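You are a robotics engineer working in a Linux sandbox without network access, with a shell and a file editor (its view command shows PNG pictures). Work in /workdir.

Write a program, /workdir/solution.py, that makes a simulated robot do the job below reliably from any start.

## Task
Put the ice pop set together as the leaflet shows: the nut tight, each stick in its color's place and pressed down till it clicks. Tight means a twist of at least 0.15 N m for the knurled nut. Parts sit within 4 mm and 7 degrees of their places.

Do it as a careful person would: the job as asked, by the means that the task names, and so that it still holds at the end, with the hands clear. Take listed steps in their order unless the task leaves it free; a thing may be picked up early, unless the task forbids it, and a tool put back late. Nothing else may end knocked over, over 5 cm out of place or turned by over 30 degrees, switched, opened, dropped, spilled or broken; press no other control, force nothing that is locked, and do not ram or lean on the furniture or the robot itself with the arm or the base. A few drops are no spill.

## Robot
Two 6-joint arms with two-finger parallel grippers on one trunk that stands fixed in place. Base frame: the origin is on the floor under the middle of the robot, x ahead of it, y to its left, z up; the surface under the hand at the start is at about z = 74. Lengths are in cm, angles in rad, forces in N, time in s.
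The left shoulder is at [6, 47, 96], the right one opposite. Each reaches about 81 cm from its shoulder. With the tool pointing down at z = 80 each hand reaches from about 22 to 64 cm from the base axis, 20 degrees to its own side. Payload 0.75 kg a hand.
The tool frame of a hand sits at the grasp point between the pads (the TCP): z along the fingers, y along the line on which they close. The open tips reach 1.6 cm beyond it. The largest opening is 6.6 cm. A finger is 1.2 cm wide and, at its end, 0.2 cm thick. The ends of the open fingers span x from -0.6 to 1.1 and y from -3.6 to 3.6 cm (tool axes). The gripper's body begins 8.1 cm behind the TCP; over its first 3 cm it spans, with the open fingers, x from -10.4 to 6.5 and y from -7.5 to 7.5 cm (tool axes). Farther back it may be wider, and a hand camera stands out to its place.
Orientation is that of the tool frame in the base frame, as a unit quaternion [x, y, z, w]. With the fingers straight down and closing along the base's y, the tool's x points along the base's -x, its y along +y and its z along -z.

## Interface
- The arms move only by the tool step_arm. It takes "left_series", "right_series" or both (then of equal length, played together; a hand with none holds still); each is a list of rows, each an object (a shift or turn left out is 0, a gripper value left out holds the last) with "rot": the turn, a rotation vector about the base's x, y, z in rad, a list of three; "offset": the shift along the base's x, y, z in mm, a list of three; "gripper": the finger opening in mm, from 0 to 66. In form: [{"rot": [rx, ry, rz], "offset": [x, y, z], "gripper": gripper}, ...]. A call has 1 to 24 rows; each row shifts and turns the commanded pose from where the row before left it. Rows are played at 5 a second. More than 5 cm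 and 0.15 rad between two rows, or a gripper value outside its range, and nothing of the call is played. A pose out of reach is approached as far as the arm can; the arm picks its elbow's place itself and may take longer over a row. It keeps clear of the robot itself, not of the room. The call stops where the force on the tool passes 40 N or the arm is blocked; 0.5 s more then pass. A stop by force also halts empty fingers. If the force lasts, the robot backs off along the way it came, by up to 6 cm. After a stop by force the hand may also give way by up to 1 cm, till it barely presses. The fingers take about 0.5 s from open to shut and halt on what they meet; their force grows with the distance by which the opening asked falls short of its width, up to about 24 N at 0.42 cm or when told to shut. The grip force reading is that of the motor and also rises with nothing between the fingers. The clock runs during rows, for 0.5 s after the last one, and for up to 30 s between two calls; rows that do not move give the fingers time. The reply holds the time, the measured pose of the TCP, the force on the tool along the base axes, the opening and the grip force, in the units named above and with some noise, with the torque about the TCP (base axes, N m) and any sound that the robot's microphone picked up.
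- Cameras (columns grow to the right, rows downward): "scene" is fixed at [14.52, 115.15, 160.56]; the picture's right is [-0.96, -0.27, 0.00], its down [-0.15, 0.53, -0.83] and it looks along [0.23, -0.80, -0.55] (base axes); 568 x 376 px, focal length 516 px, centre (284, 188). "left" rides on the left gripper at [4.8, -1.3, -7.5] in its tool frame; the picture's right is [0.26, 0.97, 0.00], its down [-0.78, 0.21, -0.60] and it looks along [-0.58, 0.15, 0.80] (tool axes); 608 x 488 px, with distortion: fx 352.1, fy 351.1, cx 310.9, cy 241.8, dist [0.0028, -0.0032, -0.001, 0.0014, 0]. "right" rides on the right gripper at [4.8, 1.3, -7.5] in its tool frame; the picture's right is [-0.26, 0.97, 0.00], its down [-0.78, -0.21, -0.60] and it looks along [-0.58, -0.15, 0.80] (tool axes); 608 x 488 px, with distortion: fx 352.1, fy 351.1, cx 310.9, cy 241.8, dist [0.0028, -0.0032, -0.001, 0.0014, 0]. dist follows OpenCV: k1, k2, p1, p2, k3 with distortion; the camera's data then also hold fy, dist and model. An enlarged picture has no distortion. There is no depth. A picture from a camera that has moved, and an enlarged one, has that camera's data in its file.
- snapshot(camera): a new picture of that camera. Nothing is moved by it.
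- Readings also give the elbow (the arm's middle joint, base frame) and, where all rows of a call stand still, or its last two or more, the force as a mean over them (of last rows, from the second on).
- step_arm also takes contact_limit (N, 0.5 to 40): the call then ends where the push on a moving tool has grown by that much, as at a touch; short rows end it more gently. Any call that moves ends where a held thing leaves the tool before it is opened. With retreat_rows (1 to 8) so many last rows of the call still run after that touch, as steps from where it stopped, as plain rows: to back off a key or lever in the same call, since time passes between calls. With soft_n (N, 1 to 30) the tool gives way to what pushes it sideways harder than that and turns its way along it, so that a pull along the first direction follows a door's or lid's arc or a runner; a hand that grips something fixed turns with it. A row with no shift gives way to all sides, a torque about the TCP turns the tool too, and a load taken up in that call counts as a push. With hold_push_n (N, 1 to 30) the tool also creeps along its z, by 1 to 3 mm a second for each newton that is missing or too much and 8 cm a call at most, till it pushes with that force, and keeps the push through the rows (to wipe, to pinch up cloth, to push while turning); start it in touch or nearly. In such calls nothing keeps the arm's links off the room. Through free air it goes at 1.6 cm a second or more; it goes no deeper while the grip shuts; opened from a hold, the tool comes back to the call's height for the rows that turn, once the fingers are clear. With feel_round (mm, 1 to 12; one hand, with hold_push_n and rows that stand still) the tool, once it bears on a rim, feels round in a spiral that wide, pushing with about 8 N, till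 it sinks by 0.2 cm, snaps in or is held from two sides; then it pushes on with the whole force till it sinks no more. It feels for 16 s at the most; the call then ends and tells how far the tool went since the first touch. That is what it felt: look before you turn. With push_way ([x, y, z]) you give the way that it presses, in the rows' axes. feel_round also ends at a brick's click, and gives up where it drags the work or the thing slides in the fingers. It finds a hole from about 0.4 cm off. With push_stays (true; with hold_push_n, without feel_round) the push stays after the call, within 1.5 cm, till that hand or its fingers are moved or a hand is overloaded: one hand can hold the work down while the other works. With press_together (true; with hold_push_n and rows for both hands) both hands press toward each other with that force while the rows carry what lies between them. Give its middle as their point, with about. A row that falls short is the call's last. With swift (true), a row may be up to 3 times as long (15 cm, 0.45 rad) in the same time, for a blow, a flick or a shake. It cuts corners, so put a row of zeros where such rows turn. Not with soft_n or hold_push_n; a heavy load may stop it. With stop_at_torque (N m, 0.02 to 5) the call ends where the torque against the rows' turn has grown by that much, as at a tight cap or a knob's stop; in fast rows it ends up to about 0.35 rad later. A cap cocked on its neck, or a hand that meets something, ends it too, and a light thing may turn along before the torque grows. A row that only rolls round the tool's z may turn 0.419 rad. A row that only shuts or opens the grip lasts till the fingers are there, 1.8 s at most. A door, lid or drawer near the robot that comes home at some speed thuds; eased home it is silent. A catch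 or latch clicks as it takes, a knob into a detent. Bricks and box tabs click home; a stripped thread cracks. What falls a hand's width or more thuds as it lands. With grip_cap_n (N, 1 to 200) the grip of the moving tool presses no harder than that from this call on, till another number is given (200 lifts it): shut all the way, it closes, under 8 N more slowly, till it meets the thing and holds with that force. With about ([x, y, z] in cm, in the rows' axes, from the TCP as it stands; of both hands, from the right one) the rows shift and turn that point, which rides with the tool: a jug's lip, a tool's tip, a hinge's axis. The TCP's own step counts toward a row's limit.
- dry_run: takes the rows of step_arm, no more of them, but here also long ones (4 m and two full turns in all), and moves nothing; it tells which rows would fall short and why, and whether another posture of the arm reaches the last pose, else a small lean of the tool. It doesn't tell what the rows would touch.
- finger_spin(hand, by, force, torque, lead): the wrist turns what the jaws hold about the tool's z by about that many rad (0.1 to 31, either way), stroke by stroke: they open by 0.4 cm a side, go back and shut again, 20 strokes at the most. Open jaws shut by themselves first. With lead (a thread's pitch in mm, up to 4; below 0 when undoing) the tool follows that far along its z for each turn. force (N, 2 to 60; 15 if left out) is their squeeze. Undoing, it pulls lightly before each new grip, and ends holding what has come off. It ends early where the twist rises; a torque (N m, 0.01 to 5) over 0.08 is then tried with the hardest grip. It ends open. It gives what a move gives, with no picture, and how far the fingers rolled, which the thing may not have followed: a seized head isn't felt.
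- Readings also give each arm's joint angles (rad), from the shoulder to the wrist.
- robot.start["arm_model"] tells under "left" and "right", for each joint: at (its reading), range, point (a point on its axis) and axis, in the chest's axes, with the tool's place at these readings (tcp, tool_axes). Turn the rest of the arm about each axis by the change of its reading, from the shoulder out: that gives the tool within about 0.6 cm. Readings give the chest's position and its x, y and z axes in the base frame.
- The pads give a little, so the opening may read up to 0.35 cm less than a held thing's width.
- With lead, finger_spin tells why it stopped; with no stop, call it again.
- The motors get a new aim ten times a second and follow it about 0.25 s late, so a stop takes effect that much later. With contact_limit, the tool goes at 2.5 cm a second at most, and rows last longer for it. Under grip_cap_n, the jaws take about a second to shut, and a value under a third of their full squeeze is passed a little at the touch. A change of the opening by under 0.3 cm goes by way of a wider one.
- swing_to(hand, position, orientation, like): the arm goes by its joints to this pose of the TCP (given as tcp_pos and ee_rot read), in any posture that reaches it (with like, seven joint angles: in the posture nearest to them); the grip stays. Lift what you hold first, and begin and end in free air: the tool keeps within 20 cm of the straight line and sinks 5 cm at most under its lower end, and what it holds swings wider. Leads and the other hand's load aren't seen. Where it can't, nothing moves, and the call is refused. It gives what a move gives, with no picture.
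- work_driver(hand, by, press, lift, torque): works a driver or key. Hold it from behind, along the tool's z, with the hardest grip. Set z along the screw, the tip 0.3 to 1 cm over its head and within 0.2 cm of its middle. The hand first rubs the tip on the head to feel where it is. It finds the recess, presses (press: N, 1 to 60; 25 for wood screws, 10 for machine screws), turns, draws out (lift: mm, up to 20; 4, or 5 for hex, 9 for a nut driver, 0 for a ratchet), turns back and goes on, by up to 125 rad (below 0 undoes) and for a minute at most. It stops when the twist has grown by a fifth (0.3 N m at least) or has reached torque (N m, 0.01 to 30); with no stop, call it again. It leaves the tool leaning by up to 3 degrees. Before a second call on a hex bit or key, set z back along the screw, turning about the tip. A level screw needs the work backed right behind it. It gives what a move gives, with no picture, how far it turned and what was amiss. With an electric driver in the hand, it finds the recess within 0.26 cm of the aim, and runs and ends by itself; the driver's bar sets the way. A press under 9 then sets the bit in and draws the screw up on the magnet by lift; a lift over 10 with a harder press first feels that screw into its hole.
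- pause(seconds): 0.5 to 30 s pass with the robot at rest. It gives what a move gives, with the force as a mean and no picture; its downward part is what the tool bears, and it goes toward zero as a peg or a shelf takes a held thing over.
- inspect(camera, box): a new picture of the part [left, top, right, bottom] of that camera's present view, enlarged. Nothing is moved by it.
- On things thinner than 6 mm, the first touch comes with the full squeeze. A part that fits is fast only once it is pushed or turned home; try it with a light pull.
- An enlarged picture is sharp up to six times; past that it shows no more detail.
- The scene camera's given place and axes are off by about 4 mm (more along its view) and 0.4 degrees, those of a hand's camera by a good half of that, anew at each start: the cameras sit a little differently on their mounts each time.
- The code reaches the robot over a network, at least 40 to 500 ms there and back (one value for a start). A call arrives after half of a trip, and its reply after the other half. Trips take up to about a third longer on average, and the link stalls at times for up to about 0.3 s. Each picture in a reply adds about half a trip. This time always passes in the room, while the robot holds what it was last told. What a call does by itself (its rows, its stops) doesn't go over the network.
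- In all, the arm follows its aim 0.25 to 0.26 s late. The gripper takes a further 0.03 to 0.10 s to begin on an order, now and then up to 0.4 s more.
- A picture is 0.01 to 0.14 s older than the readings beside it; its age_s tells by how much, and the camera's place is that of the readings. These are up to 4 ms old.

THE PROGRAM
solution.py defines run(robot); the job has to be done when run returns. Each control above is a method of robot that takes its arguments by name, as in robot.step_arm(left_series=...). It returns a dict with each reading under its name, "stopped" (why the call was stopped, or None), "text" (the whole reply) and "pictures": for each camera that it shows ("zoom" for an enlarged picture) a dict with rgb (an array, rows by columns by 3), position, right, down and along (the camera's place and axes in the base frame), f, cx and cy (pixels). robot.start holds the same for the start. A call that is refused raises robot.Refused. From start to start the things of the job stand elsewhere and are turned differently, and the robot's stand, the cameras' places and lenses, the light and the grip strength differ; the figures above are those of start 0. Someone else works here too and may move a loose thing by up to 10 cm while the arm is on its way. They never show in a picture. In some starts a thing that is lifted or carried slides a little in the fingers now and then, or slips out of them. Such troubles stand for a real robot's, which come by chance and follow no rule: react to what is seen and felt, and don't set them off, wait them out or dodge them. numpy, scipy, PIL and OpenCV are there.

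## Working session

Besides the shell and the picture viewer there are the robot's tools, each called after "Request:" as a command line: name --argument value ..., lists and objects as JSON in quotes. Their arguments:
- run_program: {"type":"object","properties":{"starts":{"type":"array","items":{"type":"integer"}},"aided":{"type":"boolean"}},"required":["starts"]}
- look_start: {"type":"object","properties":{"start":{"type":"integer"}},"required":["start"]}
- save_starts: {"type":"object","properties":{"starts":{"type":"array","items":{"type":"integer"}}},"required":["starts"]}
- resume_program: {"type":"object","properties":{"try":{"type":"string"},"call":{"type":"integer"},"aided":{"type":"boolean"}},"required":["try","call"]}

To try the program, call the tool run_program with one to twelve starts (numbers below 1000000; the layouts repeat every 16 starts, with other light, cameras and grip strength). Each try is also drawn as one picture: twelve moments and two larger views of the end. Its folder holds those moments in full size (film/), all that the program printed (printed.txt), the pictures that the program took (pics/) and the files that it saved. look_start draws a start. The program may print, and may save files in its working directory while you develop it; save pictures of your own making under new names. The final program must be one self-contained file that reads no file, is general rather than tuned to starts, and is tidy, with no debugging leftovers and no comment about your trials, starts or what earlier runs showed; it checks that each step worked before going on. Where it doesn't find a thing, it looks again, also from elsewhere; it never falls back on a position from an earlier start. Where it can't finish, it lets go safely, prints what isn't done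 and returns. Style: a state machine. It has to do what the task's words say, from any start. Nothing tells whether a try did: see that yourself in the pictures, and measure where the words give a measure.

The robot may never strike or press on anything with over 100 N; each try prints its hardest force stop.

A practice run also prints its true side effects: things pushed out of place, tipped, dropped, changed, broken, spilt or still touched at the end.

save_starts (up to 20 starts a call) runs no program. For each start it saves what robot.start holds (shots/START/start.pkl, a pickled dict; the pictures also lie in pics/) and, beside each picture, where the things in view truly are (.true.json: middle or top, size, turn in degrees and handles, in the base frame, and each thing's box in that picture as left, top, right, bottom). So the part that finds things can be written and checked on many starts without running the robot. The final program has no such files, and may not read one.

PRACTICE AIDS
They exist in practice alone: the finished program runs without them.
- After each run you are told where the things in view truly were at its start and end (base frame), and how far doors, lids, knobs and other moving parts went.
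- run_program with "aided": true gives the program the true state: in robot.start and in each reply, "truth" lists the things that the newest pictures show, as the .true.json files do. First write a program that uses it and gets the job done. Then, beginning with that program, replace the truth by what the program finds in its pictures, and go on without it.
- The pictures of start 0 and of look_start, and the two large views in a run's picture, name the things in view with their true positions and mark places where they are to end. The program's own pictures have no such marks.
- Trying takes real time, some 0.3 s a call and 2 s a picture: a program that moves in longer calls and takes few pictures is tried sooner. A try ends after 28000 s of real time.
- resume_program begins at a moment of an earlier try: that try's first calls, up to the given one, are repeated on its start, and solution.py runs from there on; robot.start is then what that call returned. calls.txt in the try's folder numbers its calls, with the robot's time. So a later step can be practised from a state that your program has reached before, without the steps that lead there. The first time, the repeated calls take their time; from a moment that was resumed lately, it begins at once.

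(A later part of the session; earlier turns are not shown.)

Request:
run_program --starts '[14]' --aided true

```text
start 14: the program ran to its end; ended at 7 s after 10 calls; force stops 0; side effects: none; picture: runs/003_start14/film.png
truly, at the start (base frame, cm): ice pop stand middle [57.6, 0.5, 78.3], turned -90.0 degrees; slotted frame middle [61.4, 29.0, 77.2], turned -90.0 degrees; ice pop mold middle [37.9, 36.6, 78.4], turned -1.0 degrees; ice pop mold middle [42.7, 46.0, 78.4], turned 145.0 degrees; ice pop mold middle [36.8, 25.9, 78.4], turned 87.0 degrees; ice pop mold middle [58.4, 49.6, 78.4], turned -87.0 degrees; ice pop mold middle [40.7, 11.8, 78.4], turned 61.0 degrees; ice pop mold middle [73.5, 27.2, 78.4], turned -120.0 degrees; knurled nut middle [74.3, -26.5, 74.8], turned 157.0 degrees; blue pop stick middle [39.7, -20.2, 76.8], turned 81.0 degrees; purple pop stick middle [66.3, -13.3, 76.8], turned -95.0 degrees; pink pop stick middle [48.5, 1.2, 75.6], turned 121.0 degrees; pink pop stick middle [50.0, -31.3, 76.3], turned 5.0 degrees; purple pop stick middle [43.3, -28.6, 75.8], turned -101.0 degrees; blue pop stick middle [42.0, -6.2, 76.8], turned 88.0 degrees; mold drying board middle [54.6, 29.0, 75.5], turned -90.0 degrees
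truly, at the end (base frame, cm): ice pop stand middle [57.6, 0.5, 78.3], turned -90.0 degrees; slotted frame middle [61.4, 29.0, 77.2], turned -90.0 degrees; ice pop mold middle [37.9, 36.6, 78.4], turned -1.0 degrees; ice pop mold middle [42.7, 46.0, 78.4], turned 145.0 degrees; ice pop mold middle [36.8, 25.9, 78.4], turned 87.0 degrees; ice pop mold middle [58.4, 49.6, 78.4], turned -87.0 degrees; ice pop mold middle [40.7, 11.8, 78.4], turned 61.0 degrees; ice pop mold middle [73.5, 27.2, 78.4], turned -120.0 degrees; knurled nut middle [74.3, -26.5, 74.8], turned 157.0 degrees; purple pop stick middle [66.3, -13.3, 76.8], turned -95.0 degrees; pink pop stick middle [48.5, 1.2, 75.6], turned 121.0 degrees; mold drying board middle [54.6, 29.0, 75.5], turned -90.0 degrees; stick drying board middle [53.6, -27.0, 77.2], turned -90.0 degrees
: (486, 608, 3)} 4.5839903354644775
1.94 times; it has an f, cx and cy of its own {'position': array([ 34.49,  -1.49, 108.78]), 'right': array([0.1938, 0.9694, 0.1503]), 'down': array([ 0.2183, -0.192 ,  0.9569]), 'along': array([ 0.9564, -0.1526, -0.2489]), 'f': 682.8, 'cx': 277.0, 'cy': 275.4, 'age_s': 0.017, 'rgb': (486, 608, 3)} 5.2037670612335205
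[{'name': 'ice pop stand', 'centre': [57.6, 0.5, 78.3], 'size': [23.0, 12.4, 8.7], 'yaw': -90.0, 'tilt': 0, 'foot_top_z': [74.0, 82.7]}, {'name': 'slotted frame', 'centre': [61.4, 29.0, 77.2], 'size': [22.4, 11.6, 2.5], 'yaw': -90.0, 'tilt': 0, 'foot_top_z': [76.0, 78.5]}, {'name': 'ice pop mold', 'centre': [37.9, 36.6, 78.4], 'size': [5.3, 3.3, 8.8], 'yaw': -1.0, 'tilt': 0, 'foot_top_z': [74.0, 82.8]}, {'name': 'ice pop mold', 'centre': [42.7, 46.0, 78.4], 'size': [5.3, 3.3, 8.8], 'yaw': 145.0, 'tilt': 0, 'foot_top_z': [74.0, 82.8]}, {'name': 'ice pop mold', 'centre': [36.8, 25.9, 78.4], 'size': [5.3, 3.3, 8.8], 'yaw': 87.0, 'tilt': 0, 'foot_top_z': [74.0, 82.8]}, {'name': 'ice pop mold', 'centre': [58.4, 49.6, 78.4], 'size': [5.3, 3.3, 8.8], 'yaw': -87.0, 'tilt': 0, 'foot_top_z': [74.0, 82.8]}, {'name': 'ice pop mold', 'centre': [40.7, 11.8, 78.4], 'size': [5.3, 3.3, 8.8], 'yaw': 61.0, 'tilt': 0, 'foot_top_z': [74.0, 82.8]}, {'name': 'ice pop mold', 'centre': [73.5, 27.2, 78.4], 'size': [5.3, 3.3, 8.8], 'yaw': -120.0, 'tilt': 0, 'foot_top_z': [74.0, 82.8]}, {'name': 'knurled nut', 'centre': [74.3, -26.5, 74.8], 'size': [2.4, 2.4, 1.7], 'yaw': 157.0, 'tilt': 0, 'foot_top_z': [74.0, 75.7]}, {'name': 'purple pop stick', 'centre': [66.3, -13.3, 76.8], 'size': [5.2, 3.2, 9.6], 'yaw': -95.0, 'tilt': 115, 'foot_top_z': [72.4, 81.2]}, {'name': 'pink pop stick', 'centre': [48.5, 1.2, 75.6], 'size': [5.2, 3.2, 9.6], 'yaw': 121.0, 'tilt': 90, 'foot_top_z': [74.0, 77.2]}, {'name': 'blue pop stick', 'centre': [42.0, -6.2, 76.8], 'size': [5.2, 3.2, 9.6], 'yaw': 88.0, 'tilt': 115, 'foot_top_z': [72.4, 81.2]}, {'name': 'mold drying board', 'centre': [54.6, 29.0, 75.5], 'size': [24.4, 27.0, 3.0], 'yaw': -90.0, 'tilt': 0, 'foot_top_z': [74.0, 77.0]}, {'name': 'stick drying board', 'centre':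 [53.6, -27.0, 77.2], 'size': [22.0, 18.0, 6.5], 'yaw': -90.0, 'tilt': 0, 'foot_top_z': [74.0, 80.5]}]
right hand would fall short: row 1, 2 (row 1: the arm is stretched; short by 32.1 cm and 0.0 rad; no clear posture reaches the last pose from here) ['stopped', 'text', 'right hand would fall short', 'truth', 'pictures'] 6.292390584945679
```

```bash
cd /workdir; ls -R runs/003_start14; cat runs/003_start14/calls.txt; head -c 6000 runs/003_start14/printed.txt
```

```text
runs/003_start14:
calls.txt
film
film.png
pics
printed.txt
solution.py

runs/003_start14/film:
00_0s.png
01_0s.png
02_0s.png
03_5s.png
04_5s.png
05_5s.png
06_5s.png
07_5s.png
08_5s.png
09_7s.png
10_7s.png
11_7s.png

runs/003_start14/pics:
000_left.json
000_left.png
000_right.json
000_right.png
000_scene.json
000_scene.png
001_zoom.json
001_zoom.png
002_zoom.json
002_zoom.png
003_zoom.json
003_zoom.png
007_right.json
007_right.png
008_zoom.json
008_zoom.png
009_zoom.json
009_zoom.png
010_left.json
010_left.png
1 0.1 s inspect
2 0.5 s inspect
3 0.9 s inspect
4 3.9 s step_arm
5 5.3 s step_arm
6 5.5 s snapshot
7 5.9 s inspect
8 6.4 s inspect
9 6.8 s snapshot
10 7.2 s dry_run
3.13.15 (main, Aug  5 2026, 12:25:43) [GCC 15.3.0] 2
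1.98 times; it has an f, cx and cy of its own ['stopped', 'text', '1.98 times; it has an f, cx and cy of its own', 'truth', 'pictures'] {'position': array([ 15.86,  71.37, 157.1 ]), 'right': array([-0.927 , -0.3751,  0.    ]), 'down': array([-0.2837,  0.7011, -0.6542]), 'along': array([ 0.2454, -0.6064, -0.7563]), 'f': 856.9, 'cx': 562.0, 'cy': 372.0, 'age_s': 0.063, 'rgb': (376, 568, 3)} 0.4223759174346924
clock: 3.9
left_tcp_pos: [33.63, 26.34, 100.13]
left_ee_rot: [0.002, 1.0, 0.008, -0.01]
left_ft_force: [3.0, -2.5, 1.0]
left_moment: [0.13, 0.07, -0.05]
left_gripper_width: 6.61
left_finger_force: 0.0
left_joint angles: [0.642, -0.012, 0.0, 1.784, 0.0, 1.396, 0.639]
left_elbow: [10.42, 43.79, 126.14]
right_tcp_pos: [42.94, -2.85, 106.0]
right_ee_rot: [-0.006, 0.942, -0.008, 0.335]
right_ft_force: [-3.3, -4.8, -1.3]
right_moment: [-0.03, 0.09, -0.04]
right_gripper_width: 6.6
right_finger_force: 0.0
right_joint angles: [1.07, 0.55, 0.0, 0.922, -0.611, 1.354, 1.093]
right_elbow: [16.09, -28.71, 118.69]
left joints allow a turn about the tool's z of: [3.665, -2.269]
right joints allow a turn about the tool's z of: [1.92, -4.014]
chest position: [0.02, -0.01, 96.0]
chest axes: [[1.0, 0.0, 0.0], [0.0, 1.0, 0.0], [0.0, 0.0, 1.0]] ['stopped', 'text', 'clock', 'left_tcp_pos', 'left_ee_rot', 'left_ft_force', 'left_moment', 'left_gripper_width', 'left_finger_force', 'left_joint angles', 'left_elbow', 'right_tcp_pos', 'right_ee_rot', 'right_ft_force', 'right_moment', 'right_gripper_width', 'right_finger_force', 'right_joint angles', 'right_elbow', "left joints allow a turn about the tool's z of", "right joints allow a turn about the tool's z of", 'chest position', 'chest axes', 'truth', 'pictures'] [] 2.585885763168335
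clock: 5.3
left_tcp_pos: [33.61, 26.36, 100.11]
left_ee_rot: [0.002, 1.0, 0.008, -0.01]
left_ft_force: [3.4, -2.5, 1.3]
left_mean force: [3.29, -2.72, 0.81]
left_moment: [0.04, 0.05, 0.01]
left_gripper_width: 6.61
left_finger_force: 0.0
left_joint angles: [0.642, -0.012, 0.0, 1.785, 0.0, 1.395, 0.639]
left_elbow: [10.42, 43.79, 126.14]
right_tcp_pos: [42.92, -2.72, 106.08]
right_ee_rot: [-0.004, 0.941, -0.006, 0.339]
right_ft_force: [-1.7, -2.7, -0.3]
right_mean force: [-2.01, -3.64, -0.91]
right_moment: [-0.07, 0.12, -0.07]
right_gripper_width: 6.6
right_finger_force: 0.1
right_joint angles: [1.072, 0.55, 0.0, 0.92, -0.616, 1.351, 1.101]
right_elbow: [15.78, -28.83, 118.41]
right joints allow a turn about the tool's z of: [1.92, -4.014]
chest position: [0.02, -0.01, 96.0]
chest axes: [[1.0, 0.0, 0.0], [0.0, 1.0, 0.0], [0.0, 0.0, 1.0]] 3.179597854614258
taken 3.994328737258911
0.99 times; it has an f, cx and cy of its own {'position': array([ 34.49,  -1.49, 108.78]), 'right': array([0.1939, 0.9694, 0.1501]), 'down': array([ 0.2184, -0.1919,  0.9569]), 'along': array([ 0.9564, -0.1528, -0.249 ]), 'f': 348.5, 'cx': 310.4, 'cy': 240.1, 'age_s': 0.028, 'rgb': (486, 608, 3)} 4.5839903354644775
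1.94 times; it has an f, cx and cy of its own {'position': array([ 34.49,  -1.49, 108.78]), 'right': array([0.1938, 0.9694, 0.1503]), 'down': array([ 0.2183, -0.192 ,  0.9569]), 'along': array([ 0.9564, -0.1526, -0.2489]), 'f': 682.8, 'cx': 277.0, 'cy': 275.4, 'age_s': 0.017, 'rgb': (486, 608, 3)} 5.2037670612335205
[{'name': 'ice pop stand', 'centre': [57.6, 0.5, 78.3], 'size': [23.0, 12.4, 8.7], 'yaw': -90.0, 'tilt': 0, 'foot_top_z': [74.0, 82.7]}, {'name': 'slotted frame', 'centre': [61.4, 29.0, 77.2], 'size': [22.4, 11.6, 2.5], 'yaw': -90.0, 'tilt': 0, 'foot_top_z': [76.0, 78.5]}, {'name': 'ice pop mold', 'centre': [37.9, 36.6, 78.4], 'size': [5.3, 3.3, 8.8], 'yaw': -1.0, 'tilt': 0, 'foot_top_z': [74.0, 82.8]}, {'name': 'ice pop mold', 'centre': [42.7, 46.0, 78.4], 'size': [5.3, 3.3, 8.8], 'yaw': 145.0, 'tilt': 0, 'foot_top_z': [74.0, 82.8]}, {'name': 'ice pop mold', 'centre': [36.8, 25.9, 78.4], 'size': [5.3, 3.3, 8.8], 'yaw': 87.0, 'tilt': 0, 'foot_top_z': [74.0, 82.8]}, {'name': 'ice pop mold', 'centre': [58.4, 49.6, 78.4], 'size': [5.3, 3.3, 8.8], 'yaw': -87.0, 'tilt': 0, 'foot_top_z': [74.0, 82.8]}, {'name': 'ice pop mold', 'centre': [40.7, 11.8, 78.4], 'size': [5.3, 3.3, 8.8], 'yaw': 61.0, 'tilt': 0, 'foot_top_z': [74.0, 82.8]}, {'name': 'ice pop mold', 'centre': [73.5, 27.2, 78.4], 'size': [5.3, 3.3, 8.8], 'yaw': -120.0, 'tilt': 0, 'foot_top_z': [74.0, 82.8]}, {'name': 'knurled nut', 'centre': [74.3, -26.5, 74.8], 'size': [2.4, 2.4, 1.7], 'yaw': 157.0, 'tilt': 0, 'foot_top_z': [74.0, 75.7]}, {'name': 'purple pop stick', 'centre': [66.3, -13.3, 76.8], 'size': [5.2, 3.2, 9.6], 'yaw': -95.0, 'tilt': 115, 'foot_top_z': [72.4, 81.2]}, {'name': 'pink pop stick', 'centre': [48.5, 1.2, 75.6], 'size': [5.2, 3.2, 9.6], 'yaw': 121.0, 'tilt': 90, 'foot_top_z': [74.0, 77.2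]}, {'name': 'blue pop stick', 'centre': [42.0, -6.2, 76.8], 'size': [5.2, 3.2, 9.6], 'yaw': 88.0, 'tilt': 115, 'foot_top_z': [72.4, 81.2]}, {'name': 'mold drying board', 'centre': [54.6, 29.0, 75.5], 'size': [24.4, 27.0, 3.0], 'yaw': -90.0, 'tilt': 0, 'foot_top_z': [74.0, 77.0]}, {'name': 'stick drying board', 'centre': [53.6, -27.0, 77.2], 'size': [22.0, 18.0, 6.5], 'yaw': -90.0, 'tilt': 0, 'foot_top_z': [74.0, 80.5]}]
right hand would fall short: row 1, 2 (row 1: the arm is stretched; short by 32.1 cm and 0.0 rad; no clear posture reaches the last pose from here) ['stopped', 'text', 'right hand would fall short', 'truth', 'pictures'] 6.292390584945679
```

View /workdir/runs/003_start14/film.png

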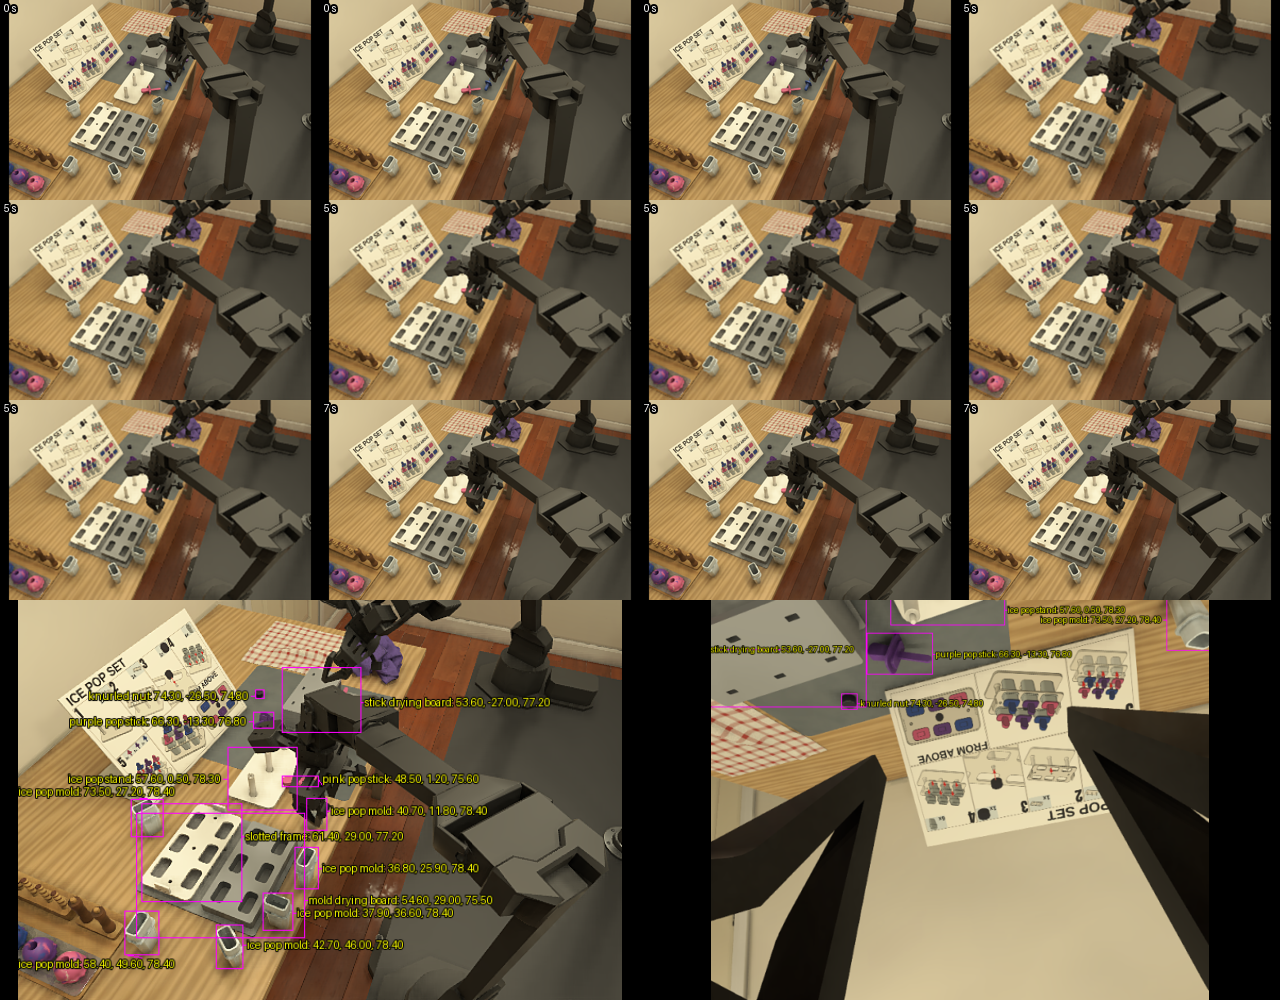

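```bash
cd /workdir; python3 -c "
import cv2,numpy as np
a=cv2.imread('runs/003_start14/pics/009_zoom.png')[::-1,::-1]
cv2.imwrite('v/a.png',cv2.resize(a,None,fx=2,fy=2,interpolation=cv2.INTER_CUBIC))
ims=[cv2.imread(f'runs/003_start14/pics/00{i}_zoom.png') for i in (1,2,3)]
cv2.imwrite('v/b.png',cv2.resize(np.vstack([np.hstack(ims[:2]),np.hstack([ims[2],ims[2]*0])]),None,fx=1.5,fy=1.5,interpolation=cv2.INTER_CUBIC))
"
```

```text
(no output)
```

View /workdir/v/a.png

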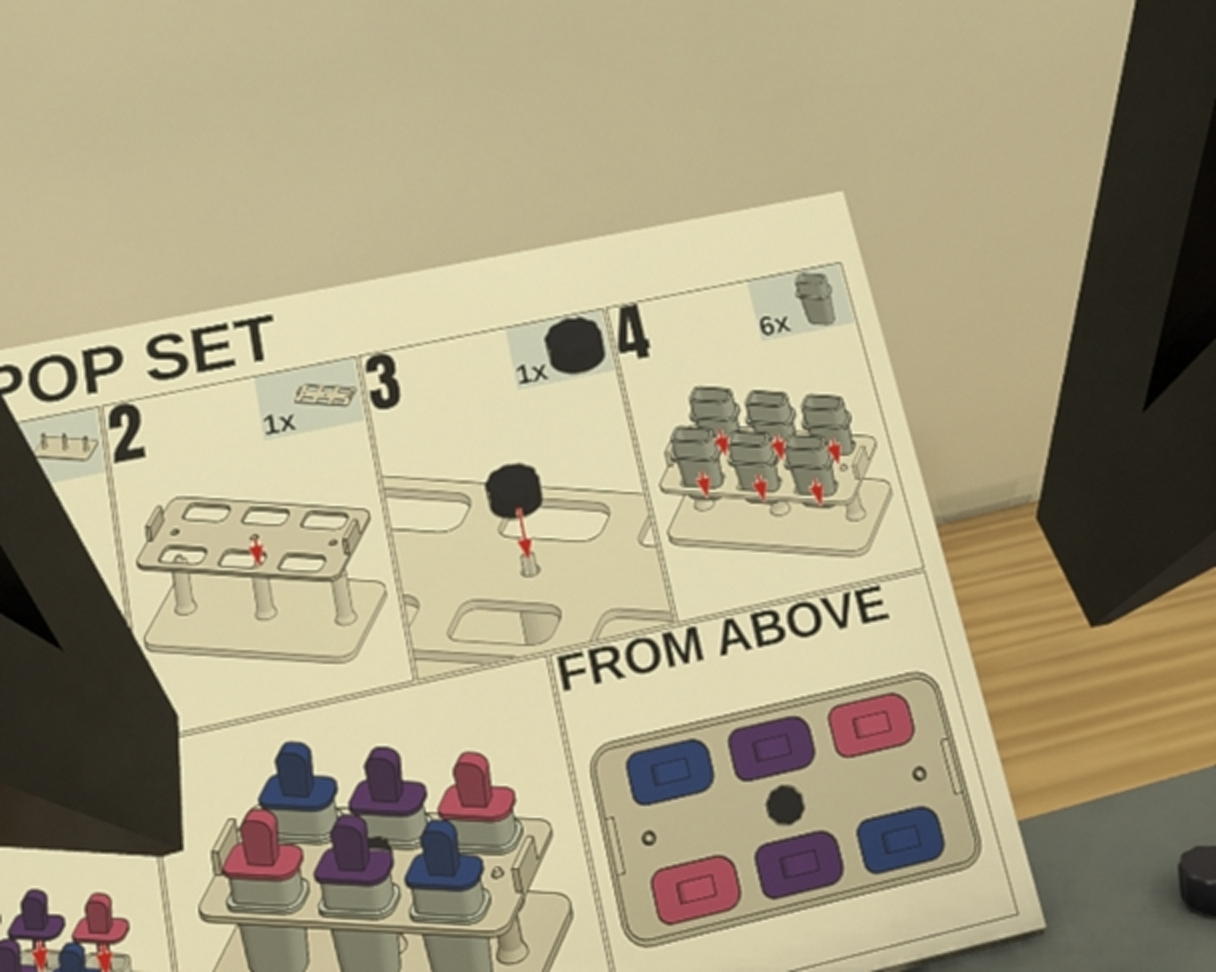

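View /workdir/v/b.png

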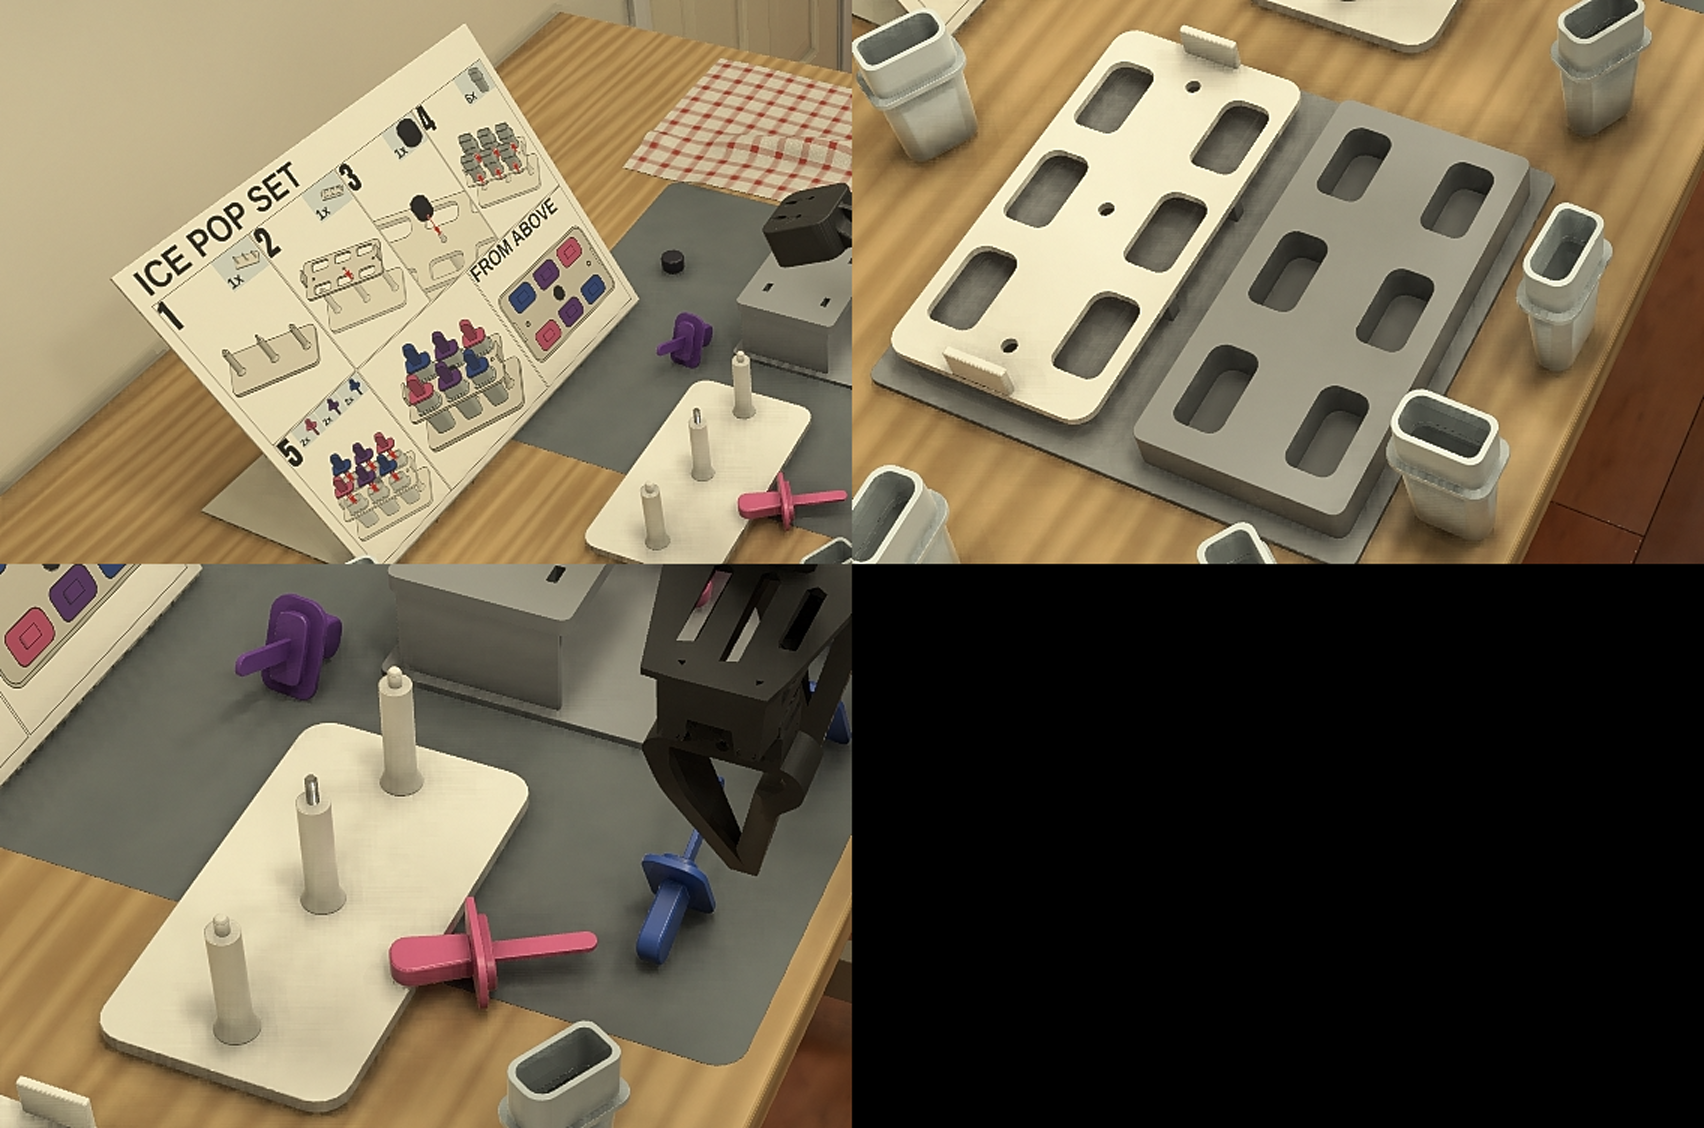

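```bash
cd /workdir; mkdir -p src exp
cat > exp/base0.py <<'E'
import numpy as np, time, pickle
from scipy.spatial.transform import Rotation as Rot
def rv(v): return Rot.from_rotvec(v).as_matrix()
def lg(R): return Rot.from_matrix(R).as_rotvec()
def pose(R,p):
    T=np.eye(4); T[:3,:3]=R; T[:3,3]=p; return T
DOWN=np.diag([-1.,1,-1])
def down(p,yaw=0,tilt=0,az=0):
    return pose(rv(np.array([np.sin(az),-np.cos(az),0])*tilt)@rv([0,0,yaw])@DOWN,p)
class Rig:
    def __init__(s,robot):
        s.r=robot; s.last=dict(robot.start); s.log=[('start',{},s.strip(robot.start))]
        s.cmd={h:s.meas(h) for h in('left','right')}
    def strip(s,r):
        r=dict(r); r['pictures']={c:{k:v for k,v in p.items() if k!='rgb'} for c,p in r['pictures'].items()}; return r
    def call(s,n,**k):
        t=time.time(); r=getattr(s.r,n)(**k); s.last.update(r); e=s.strip(s.last); e['cmd']={h:T.copy() for h,T in s.cmd.items()}; e['real']=time.time()-t
        s.log.append((n,k,e))
        if r['stopped']: print(len(s.log)-1,n,'STOP',r['stopped'])
        return r
    def meas(s,h): return pose(Rot.from_quat(s.last[h+'_ee_rot']).as_matrix(),s.last[h+'_tcp_pos'])
    def go(s,step=3.,still=1,grip=None,kw={},**T):
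        d={h:(t[:3,3]-s.cmd[h][:3,3],lg(t[:3,:3]@s.cmd[h][:3,:3].T)) for h,t in T.items()}
        n=int(max(max(np.linalg.norm(a)/step,np.linalg.norm(b)/.14) for a,b in d.values()))+1
        rows={h:[dict(offset=list(map(float,a*10/n)),rot=list(map(float,b/n))) for _ in range(n)]+[dict() for _ in range(still)] for h,(a,b) in d.items()}
        if grip is not None:
            for h in rows: rows[h][0]['gripper']=grip
        s.cmd.update({h:t.copy() for h,t in T.items()})
        for i in range(0,n+still,24): r=s.call('step_arm',**{h+'_series':x[i:i+24] for h,x in rows.items()},**kw)
        return r
    def save(s): pickle.dump(s.log,open('log.pkl','wb'))
E
cat > exp/e1.py <<'E'
def run(robot):
    g=Rig(robot); rng=np.random.default_rng(0)
    try:
        g.go(left=down([25,47,105]),right=down([25,-47,105]))
        g.call('snapshot',camera='scene')
        for i in range(30):
            T={}
            for h,s in(('left',1),('right',-1)):
                d=rng.uniform(32,54); az=-s*rng.uniform(0.1,0.7)
                p=[6+d*np.cos(az),s*47+d*np.sin(az),rng.uniform(90,103)]
                T[h]=down(p,az*.5+rng.uniform(-1.3,1.3)*(1 if d>42 else .5),rng.uniform(0,.45),az+np.pi+rng.uniform(-2,2))
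            g.go(still=2,**T)
            g.call('snapshot',camera='left'); g.call('snapshot',camera='right')
        g.go(left=down([46,30,90]),right=down([46,-30,90]),still=3)
        for ax in range(3):
            for sg in [1]*6+[-1]*8:
                T=g.cmd['left'].copy(); T[ax,3]+=.1*sg
                g.go(left=T,still=0); g.call('snapshot',camera='left')
        for w in (66,50,40,30,20,10,0):
            g.go(left=g.cmd['left'],right=g.cmd['right'],grip=w,still=3)
            g.call('snapshot',camera='left'); g.call('snapshot',camera='right')
    finally: g.save()
E
cat exp/base0.py exp/e1.py > solution.py
```

```text
(no output)
```

Request:
run_program --starts '[0,14]' --aided true

```text
start 0: the program ran to its end; ended at 256 s after 198 calls; force stops 0; side effects: none; picture: runs/004_start0/film.png
truly, at the start (base frame, cm): ice pop stand middle [52.6, 3.7, 78.3], turned -94.0 degrees; slotted frame middle [61.4, 29.0, 77.2], turned -90.0 degrees; ice pop mold middle [37.9, 22.9, 78.4], turned 29.0 degrees; ice pop mold middle [38.5, 36.4, 78.4], turned -153.0 degrees; ice pop mold middle [40.3, 11.2, 78.4], turned -59.0 degrees; ice pop mold middle [45.8, 46.5, 78.4], turned -64.0 degrees; ice pop mold middle [40.8, -1.7, 78.4], turned 83.0 degrees; ice pop mold middle [58.5, 45.0, 78.4], turned -137.0 degrees; knurled nut middle [38.4, -17.9, 74.8], turned 76.0 degrees; blue pop stick middle [70.7, -29.2, 76.8], turned -60.0 degrees; purple pop stick middle [69.0, -7.6, 76.2], turned 130.0 degrees; pink pop stick middle [35.5, -24.1, 75.8], turned -159.0 degrees; pink pop stick middle [38.5, -13.4, 76.8], turned -122.0 degrees; purple pop stick middle [37.5, -36.4, 76.8], turned -90.0 degrees; blue pop stick middle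 [65.6, -37.7, 76.8], turned -129.0 degrees; stick drying board middle [52.7, -29.1, 77.2], turned -88.0 degrees
truly, at the end (base frame, cm): ice pop stand middle [52.6, 3.7, 78.3], turned -94.0 degrees; slotted frame middle [61.4, 29.0, 77.2], turned -90.0 degrees; ice pop mold middle [37.9, 22.9, 78.4], turned 29.0 degrees; ice pop mold middle [38.5, 36.4, 78.4], turned -153.0 degrees; ice pop mold middle [40.3, 11.2, 78.4], turned -59.0 degrees; ice pop mold middle [45.8, 46.5, 78.4], turned -64.0 degrees; ice pop mold middle [40.8, -1.7, 78.4], turned 83.0 degrees; ice pop mold middle [58.5, 45.0, 78.4], turned -137.0 degrees; blue pop stick middle [70.7, -29.2, 76.8], turned -60.0 degrees; purple pop stick middle [69.0, -7.6, 76.2], turned 130.0 degrees; pink pop stick middle [35.5, -24.1, 75.8], turned -159.0 degrees; pink pop stick middle [38.5, -13.4, 76.8], turned -122.0 degrees; purple pop stick middle [37.5, -36.4, 76.8], turned -90.0 degrees; blue pop stick middle [65.6, -37.7, 76.8], turned -129.0 degrees; mold drying board middle [54.6, 29.0, 75.5], turned -90.0 degrees; stick drying board middle [52.7, -29.1, 77.2], turned -88.0 degrees

start 14: the program ran to its end; ended at 198 s after 198 calls; force stops 0; side effects: none; picture: runs/004_start14/film.png
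truly, at the start (base frame, cm): ice pop stand middle [57.6, 0.5, 78.3], turned -90.0 degrees; slotted frame middle [61.4, 29.0, 77.2], turned -90.0 degrees; ice pop mold middle [37.9, 36.6, 78.4], turned -1.0 degrees; ice pop mold middle [42.7, 46.0, 78.4], turned 145.0 degrees; ice pop mold middle [36.8, 25.9, 78.4], turned 87.0 degrees; ice pop mold middle [58.4, 49.6, 78.4], turned -87.0 degrees; ice pop mold middle [40.7, 11.8, 78.4], turned 61.0 degrees; ice pop mold middle [73.5, 27.2, 78.4], turned -120.0 degrees; knurled nut middle [74.3, -26.5, 74.8], turned 157.0 degrees; blue pop stick middle [39.7, -20.2, 76.8], turned 81.0 degrees; purple pop stick middle [66.3, -13.3, 76.8], turned -95.0 degrees; pink pop stick middle [48.5, 1.2, 75.6], turned 121.0 degrees; pink pop stick middle [50.0, -31.3, 76.3], turned 5.0 degrees; purple pop stick middle [43.3, -28.6, 75.8], turned -101.0 degrees; blue pop stick middle [42.0, -6.2, 76.8], turned 88.0 degrees; mold drying board middle [54.6, 29.0, 75.5], turned -90.0 degrees
truly, at the end (base frame, cm): ice pop stand middle [57.6, 0.5, 78.3], turned -90.0 degrees; slotted frame middle [61.4, 29.0, 77.2], turned -90.0 degrees; ice pop mold middle [37.9, 36.6, 78.4], turned -1.0 degrees; ice pop mold middle [42.7, 46.0, 78.4], turned 145.0 degrees; ice pop mold middle [36.8, 25.9, 78.4], turned 87.0 degrees; ice pop mold middle [58.4, 49.6, 78.4], turned -87.0 degrees; ice pop mold middle [40.7, 11.8, 78.4], turned 61.0 degrees; ice pop mold middle [73.5, 27.2, 78.4], turned -120.0 degrees; knurled nut middle [74.3, -26.5, 74.8], turned 157.0 degrees; blue pop stick middle [39.7, -20.2, 76.8], turned 81.0 degrees; purple pop stick middle [66.3, -13.3, 76.8], turned -95.0 degrees; pink pop stick middle [50.0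, -31.3, 76.3], turned 5.0 degrees; purple pop stick middle [43.3, -28.6, 75.8], turned -101.0 degrees; blue pop stick middle [42.0, -6.2, 76.8], turned 88.0 degrees; mold drying board middle [54.6, 29.0, 75.5], turned -90.0 degrees; stick drying board middle [53.6, -27.0, 77.2], turned -90.0 degrees
```

```bash
cd /workdir; ls runs runs/004*
```

```text
runs:
002_start1
003_start14
004_start0
004_start14

runs/004_start0:
calls.txt
film
film.png
log.pkl
pics
printed.txt
solution.py

runs/004_start14:
calls.txt
film
film.png
log.pkl
pics
printed.txt
solution.py
```

```bash
cd /workdir; cat > ld.py <<'E'
import pickle,cv2,numpy as np,glob
np.set_printoptions(precision=2,suppress=True,linewidth=170)
def load(run):
    L=pickle.load(open(f'runs/{run}/log.pkl','rb'))
    return L
def img(run,i,c): return cv2.imread(f'runs/{run}/pics/{i:03d}_{c}.png')
def sheet(ims,n,path,sc=1.0):
    ims=list(ims); h=max(i.shape[0] for i in ims); w=max(i.shape[1] for i in ims)
    ims=[cv2.copyMakeBorder(i,0,h-i.shape[0],0,w-i.shape[1],0) for i in ims]
    while len(ims)%n: ims.append(ims[0]*0)
    S=np.vstack([np.hstack(ims[k:k+n]) for k in range(0,len(ims),n)])
    cv2.imwrite(path,cv2.resize(S,None,fx=sc,fy=sc,interpolation=cv2.INTER_AREA if sc<1 else cv2.INTER_CUBIC))
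E
ls runs/004_start0/pics | head -14 | tr '\n' ' '; python3 - <<'E'
from ld import *
exec(open('exp/base0.py').read())
L=load('004_start0')
print('real',{n:np.mean([e['real'] for m,k,e in L if m==n]) for n in('step_arm','snapshot')})
def M(e,h): return pose(Rot.from_quat(e[h+'_ee_rot']).as_matrix(),e[h+'_tcp_pos'])
for i,(n,k,e) in enumerate(L):
    if n=='step_arm' and (i<40 or 90<i<180):
        h='left'; m=M(e,h); c=e['cmd'][h]
        print(i,len(k['left_series']),e['clock'],c[:3,3],m[:3,3]-c[:3,3],np.degrees(lg(m[:3,:3]@c[:3,:3].T)),e[h+'_ft_force'])
E
```

```text
000_left.json 000_left.png 000_right.json 000_right.png 000_scene.json 000_scene.png 002_scene.json 002_scene.png 004_left.json 004_left.png 005_right.json 005_right.png 008_left.json 008_left.png real {'step_arm': np.float64(1.3705277472366522), 'snapshot': np.float64(0.9208587622031187)}
1 14 3.6 [ 25.  47. 105.] [ 0.32 -0.02  0.42] [-0.92 -0.23  0.11] [2.6, -2.3, 1.0]
3 13 7.9 [50.44 35.09 90.53] [-0.27  0.21 -0.01] [-0.48  1.51  0.09] [-4.3, 1.7, 0.0]
6 16 12.8 [56.5  40.9  99.49] [-0.97 -0.95 -1.33] [-4.62 -2.31 -3.32] [-6.1, 1.4, -2.0]
9 17 18.7 [ 49.08  32.23 102.96] [-0.68 -0.71 -2.53] [ 3.05  0.24 -5.72] [6.4, -2.4, 1.5]
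12 15 24.1 [ 40.4   21.72 102.14] [-0.76 -0.77 -2.32] [-1.25 -0.45 -4.83] [4.5, -3.6, 0.8]
15 8 28.1 [ 33.94  27.9  100.23] [-0.91 -0.7  -1.56] [ 0.3  -0.79 -5.85] [1.6, -3.4, 0.8]
18 9 32.4 [45.92 38.11 91.18] [-1.4  -0.74 -1.04] [ 0.01 -3.9  -4.42] [-3.1, -0.3, -1.2]
21 10 36.9 [38.6  21.02 96.5 ] [-1.2  -0.36 -2.45] [ 0.09 -2.66 -3.18] [0.6, -0.1, -1.6]
24 10 41.4 [41.26 25.83 99.24] [-1.21 -0.77 -1.17] [ 1.62 -3.29 -4.88] [-2.5, 2.4, -2.2]
27 9 45.6 [ 33.35  24.72 101.57] [-0.78 -0.97 -1.85] [ 1.93 -1.94 -5.28] [3.4, -3.7, 0.6]
30 13 50.7 [34.22 30.11 97.99] [-1.04 -0.9  -1.57] [-0.75 -0.65 -5.78] [2.3, -2.1, 1.1]
33 8 54.7 [ 43.06  33.13 102.56] [-1.24 -0.79 -1.3 ] [ 0.16 -3.05 -5.47] [-3.3, 0.4, -1.8]
36 10 59.1 [51.15 25.95 93.75] [-1.24 -0.8  -1.5 ] [-2.51 -3.46 -3.34] [-6.0, 2.4, -0.9]
39 10 63.5 [38.69 22.35 90.56] [-1.13 -0.64 -2.22] [ 1.38 -2.65 -4.11] [3.4, -1.8, -0.4]
93 10 152.2 [46. 30. 90.] [-1.25 -0.84 -1.04] [ 0.46 -3.9  -4.81] [1.3, -1.1, 1.9]
94 1 153.4 [46.1 30.  90. ] [-1.38 -0.79 -1.2 ] [ 0.57 -3.78 -4.7 ] [-1.6, 0.2, 0.9]
96 1 155.2 [46.2 30.  90. ] [-1.47 -0.76 -1.36] [ 0.57 -3.55 -4.7 ] [-3.4, 1.2, -0.2]
98 1 157.2 [46.3 30.  90. ] [-1.48 -0.77 -1.41] [ 0.57 -3.55 -4.58] [-3.6, 1.3, 0.0]
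100 1 159.1 [46.4 30.  90. ] [-1.5  -0.68 -1.43] [ 0.69 -3.55 -4.47] [-3.1, 1.6, -0.6]
102 1 161.1 [46.5 30.  90. ] [-1.5  -0.7  -1.45] [ 0.57 -3.55 -4.47] [-4.6, 3.0, -1.0]
104 1 162.9 [46.6 30.  90. ] [-1.46 -0.74 -1.38] [ 0.57 -3.67 -4.47] [-3.4, 1.9, -0.4]
106 1 164.8 [46.5 30.  90. ] [-1.32 -0.74 -1.36] [ 0.57 -3.67 -4.47] [-2.0, 0.0, 0.1]
108 1 166.7 [46.4 30.  90. ] [-1.21 -0.73 -1.37] [ 0.57 -3.67 -4.47] [-0.3, -0.1, 0.9]
110 1 168.6 [46.3 30.  90. ] [-1.12 -0.72 -1.39] [ 0.57 -3.67 -4.47] [0.5, -1.0, 0.6]
112 1 170.5 [46.2 30.  90. ] [-1.09 -0.7  -1.47] [ 0.69 -3.55 -4.47] [1.8, -0.8, -0.8]
114 1 172.4 [46.1 30.  90. ] [-1.12 -0.64 -1.59] [ 0.8  -3.32 -4.47] [2.3, 0.1, 0.2]
116 1 174.3 [46. 30. 90.] [-1.18 -0.59 -1.71] [ 0.92 -2.98 -4.47] [2.2, -1.3, 0.1]
118 1 176.2 [45.9 30.  90. ] [-1.18 -0.56 -1.81] [ 0.92 -2.98 -4.47] [3.2, -1.2, 1.4]
120 1 178.1 [45.8 30.  90. ] [-1.13 -0.56 -1.84] [ 0.92 -2.98 -4.47] [1.6, -0.2, 0.6]
122 1 179.9 [45.8 30.1 90. ] [-1.24 -0.63 -1.91] [ 1.03 -2.87 -4.47] [2.5, -0.9, 0.7]
124 1 181.8 [45.8 30.2 90. ] [-1.33 -0.72 -2.  ] [ 1.03 -2.64 -4.47] [3.8, -1.1, 0.2]
126 1 183.7 [45.8 30.3 90. ] [-1.34 -0.77 -2.01] [ 1.03 -2.64 -4.47] [2.0, -1.5, -0.5]
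128 1 185.6 [45.8 30.4 90. ] [-1.34 -0.83 -2.05] [ 1.03 -2.75 -4.47] [3.0, -1.5, 0.3]
130 1 187.6 [45.8 30.5 90. ] [-1.3  -0.76 -2.07] [ 1.03 -2.64 -4.47] [2.0, -1.9, -1.4]
132 1 189.5 [45.8 30.6 90. ] [-1.37 -0.78 -2.11] [ 1.15 -2.52 -4.47] [3.5, -1.4, -0.1]
134 1 191.4 [45.8 30.5 90. ] [-1.4  -0.64 -2.12] [ 1.15 -2.52 -4.47] [3.0, -1.5, -0.1]
136 1 193.3 [45.8 30.4 90. ] [-1.41 -0.53 -2.12] [ 1.15 -2.52 -4.47] [1.0, -0.7, -1.6]
138 1 195.3 [45.8 30.3 90. ] [-1.41 -0.44 -2.1 ] [ 1.15 -2.52 -4.47] [1.1, -0.4, -1.6]
140 1 197.2 [45.8 30.2 90. ] [-1.42 -0.4  -2.1 ] [ 1.03 -2.64 -4.47] [-1.0, 0.3, -0.7]
142 1 199.1 [45.8 30.1 90. ] [-1.43 -0.4  -2.04] [ 1.03 -2.75 -4.47] [-1.2, 1.4, -0.7]
144 1 201.0 [45.8 30.  90. ] [-1.45 -0.39 -2.02] [ 1.03 -2.75 -4.47] [-1.3, 1.5, -1.9]
146 1 202.9 [45.8 29.9 90. ] [-1.42 -0.36 -1.97] [ 1.03 -2.87 -4.47] [-1.3, 1.7, -0.7]
148 1 204.9 [45.8 29.8 90. ] [-1.42 -0.37 -1.93] [ 0.92 -2.98 -4.47] [-1.3, 1.9, -1.3]
150 1 206.8 [45.8 29.8 90.1] [-1.4  -0.42 -1.99] [ 0.92 -2.98 -4.47] [-1.5, 0.7, -1.7]
152 1 208.7 [45.8 29.8 90.2] [-1.41 -0.4  -2.04] [ 0.92 -2.87 -4.47] [-1.0, -0.1, -1.1]
154 1 210.5 [45.8 29.8 90.3] [-1.43 -0.4  -2.09] [ 0.92 -2.75 -4.47] [-0.8, 1.2, -0.8]
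156 1 212.5 [45.8 29.8 90.4] [-1.45 -0.44 -2.14] [ 0.92 -2.75 -4.47] [-1.1, -0.3, -0.9]
158 1 214.4 [45.8 29.8 90.5] [-1.48 -0.43 -2.2 ] [ 1.15 -2.64 -4.47] [-0.9, -0.6, -1.5]
160 1 216.3 [45.8 29.8 90.6] [-1.43 -0.46 -2.26] [ 1.03 -2.64 -4.47] [-1.0, 0.1, -1.5]
162 1 218.2 [45.8 29.8 90.5] [-1.41 -0.48 -2.11] [ 1.03 -2.75 -4.58] [-0.8, 0.7, -0.7]
164 1 220.2 [45.8 29.8 90.4] [-1.41 -0.51 -1.97] [ 1.03 -2.75 -4.47] [-0.4, 0.4, -0.1]
166 1 222.0 [45.8 29.8 90.3] [-1.39 -0.53 -1.85] [ 1.03 -2.87 -4.47] [1.1, -0.1, 1.2]
168 1 223.9 [45.8 29.8 90.2] [-1.34 -0.55 -1.75] [ 0.92 -2.98 -4.47] [1.0, 0.3, 0.3]
170 1 226.0 [45.8 29.8 90.1] [-1.31 -0.56 -1.65] [ 0.92 -2.98 -4.58] [0.2, 0.5, 0.9]
172 1 227.9 [45.8 29.8 90. ] [-1.24 -0.59 -1.57] [ 0.8  -3.21 -4.47] [1.3, -1.2, 0.5]
174 1 229.8 [45.8 29.8 89.9] [-1.21 -0.62 -1.49] [ 0.8  -3.32 -4.47] [0.7, -0.5, 1.7]
176 1 231.7 [45.8 29.8 89.8] [-1.19 -0.64 -1.41] [ 0.69 -3.44 -4.47] [0.3, -0.6, 1.0]
178 4 234.2 [45.8 29.8 89.8] [-1.24 -0.65 -1.42] [ 0.8  -3.44 -4.47] [0.4, 0.0, 1.4]
```

```bash
cd /workdir; python3 - <<'E'
from ld import *
exec(open('exp/base0.py').read())
def M(e,h): return pose(Rot.from_quat(e[h+'_ee_rot']).as_matrix(),e[h+'_tcp_pos'])
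L=load('004_start0')
print(L[6][2]['text'])
print(L[9][2]['text'])
import re
for run in('004_start0','004_start14'):
  L=load(run)
  for i,(n,k,e) in enumerate(L):
    ex=[l for l in e['text'].split('\n') if not re.match('clock|left_|right_|chest|taken|(left|right) joints allow',l)]
    if ex: print(i,ex)
  for h in('left','right'):
    print(run,h,np.array([np.linalg.norm(M(e,h)[:3,3]-e['cmd'][h][:3,3]) for n,k,e in L[:94] if n=='step_arm']))
E
```

```text
clock: 12.8
left_tcp_pos: [55.53, 39.95, 98.16]
left_ee_rot: [0.462, 0.869, -0.114, -0.137]
left_ft_force: [-6.1, 1.4, -2.0]
left_moment: [-0.03, -0.13, 0.0]
left_gripper_width: 6.59
left_finger_force: 0.1
left_joint angles: [0.099, 0.941, 0.0, 0.36, 0.129, 2.18, -0.824]
left_elbow: [33.84, 44.24, 108.66]
left hand out of reach, approached as far as the arm can: row 13 (row 13: joint 5 at its end (1 is at the shoulder); short by 1.0 cm and 0.052 rad)
right_tcp_pos: [42.0, -32.91, 91.36]
right_ee_rot: [0.089, 0.989, -0.108, -0.054]
right_ft_force: [-3.2, -1.5, -0.2]
right_moment: [0.08, -0.08, 0.01]
right_gripper_width: 6.63
right_finger_force: 0.1
right_joint angles: [0.44, 0.318, 0.0, 1.66, -0.133, 1.368, 0.66]
right_elbow: [19.48, -40.56, 122.74]
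left joints allow a turn about the tool's z of: [2.094, -3.84]
right joints allow a turn about the tool's z of: [2.269, -3.665]
chest position: [0.01, -0.01, 96.0]
chest axes: [[1.0, 0.0, 0.0], [0.0, 1.0, 0.0], [0.0, 0.0, 1.0]]
clock: 18.7
left_tcp_pos: [48.4, 31.52, 100.43]
left_ee_rot: [-0.471, 0.869, 0.072, -0.134]
left_ft_force: [6.4, -2.4, 1.5]
left_mean force: [7.16, -2.05, 1.62]
left_moment: [0.01, 0.11, -0.02]
left_gripper_width: 6.59
left_finger_force: 0.1
left_joint angles: [0.309, 0.553, 0.0, 0.981, 0.098, 1.897, 1.321]
left_elbow: [25.96, 41.17, 118.33]
right_tcp_pos: [50.45, -30.86, 92.46]
right_ee_rot: [-0.41, 0.901, 0.121, -0.07]
right_ft_force: [-5.4, -1.0, -0.9]
right_mean force: [-5.22, -1.09, -0.86]
right_moment: [-0.04, -0.13, -0.04]
right_gripper_width: 6.63
right_finger_force: 0.0
right_joint angles: [0.258, 0.574, 0.0, 1.206, 0.213, 1.545, -0.621]
right_elbow: [26.33, -41.46, 117.8]
left joints allow a turn about the tool's z of: [4.363, -1.571]
right joints allow a turn about the tool's z of: [3.665, -2.443]
chest position: [0.01, -0.01, 96.0]
chest axes: [[1.0, 0.0, 0.0], [0.0, 1.0, 0.0], [0.0, 0.0, 1.0]]
6 ['left hand out of reach, approached as far as the arm can: row 13 (row 13: joint 5 at its end (1 is at the shoulder); short by 1.0 cm and 0.052 rad)']
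45 ['right hand out of reach, approached as far as the arm can: row 17 (row 17: joint 5 at its end (1 is at the shoulder); short by 0.5 cm and 0.07 rad)']
004_start0 left [0.53 0.35 1.9  2.72 2.56 1.94 1.9  2.75 1.85 2.23 2.09 1.96 2.1  2.57 2.12 2.02 2.39 2.72 1.85 2.02 2.3  2.33 2.11 2.53 2.04 2.95 2.17 3.16 3.19 3.25 2.9  1.83]
004_start0 right [0.72 0.57 1.25 1.01 0.85 0.86 1.   1.14 0.9  1.07 1.23 1.13 0.73 0.84 1.14 0.97 0.79 1.25 1.09 1.01 1.77 1.31 0.75 0.96 1.13 0.73 0.65 0.78 1.17 0.67 0.62 1.27]
6 ['left hand out of reach, approached as far as the arm can: row 13 (row 13: joint 5 at its end (1 is at the shoulder); short by 1.0 cm and 0.052 rad)']
45 ['right hand out of reach, approached as far as the arm can: row 17 (row 17: joint 5 at its end (1 is at the shoulder); short by 0.5 cm and 0.07 rad)']
004_start14 left [0.68 0.75 1.8  2.79 2.63 1.88 1.7  2.73 1.78 2.24 2.22 1.83 1.82 2.58 1.94 1.93 2.   2.67 1.79 1.87 2.57 2.45 2.06 2.61 1.81 2.98 1.93 3.22 3.19 3.07 2.86 1.59]
004_start14 right [0.79 0.45 1.07 0.93 0.85 0.85 0.99 0.95 0.96 1.06 1.41 0.8  0.87 0.63 1.12 1.09 0.9  1.11 1.27 1.02 1.8  1.16 0.94 1.03 1.24 0.74 0.8  0.8  1.19 0.91 0.68 1.3 ]
```

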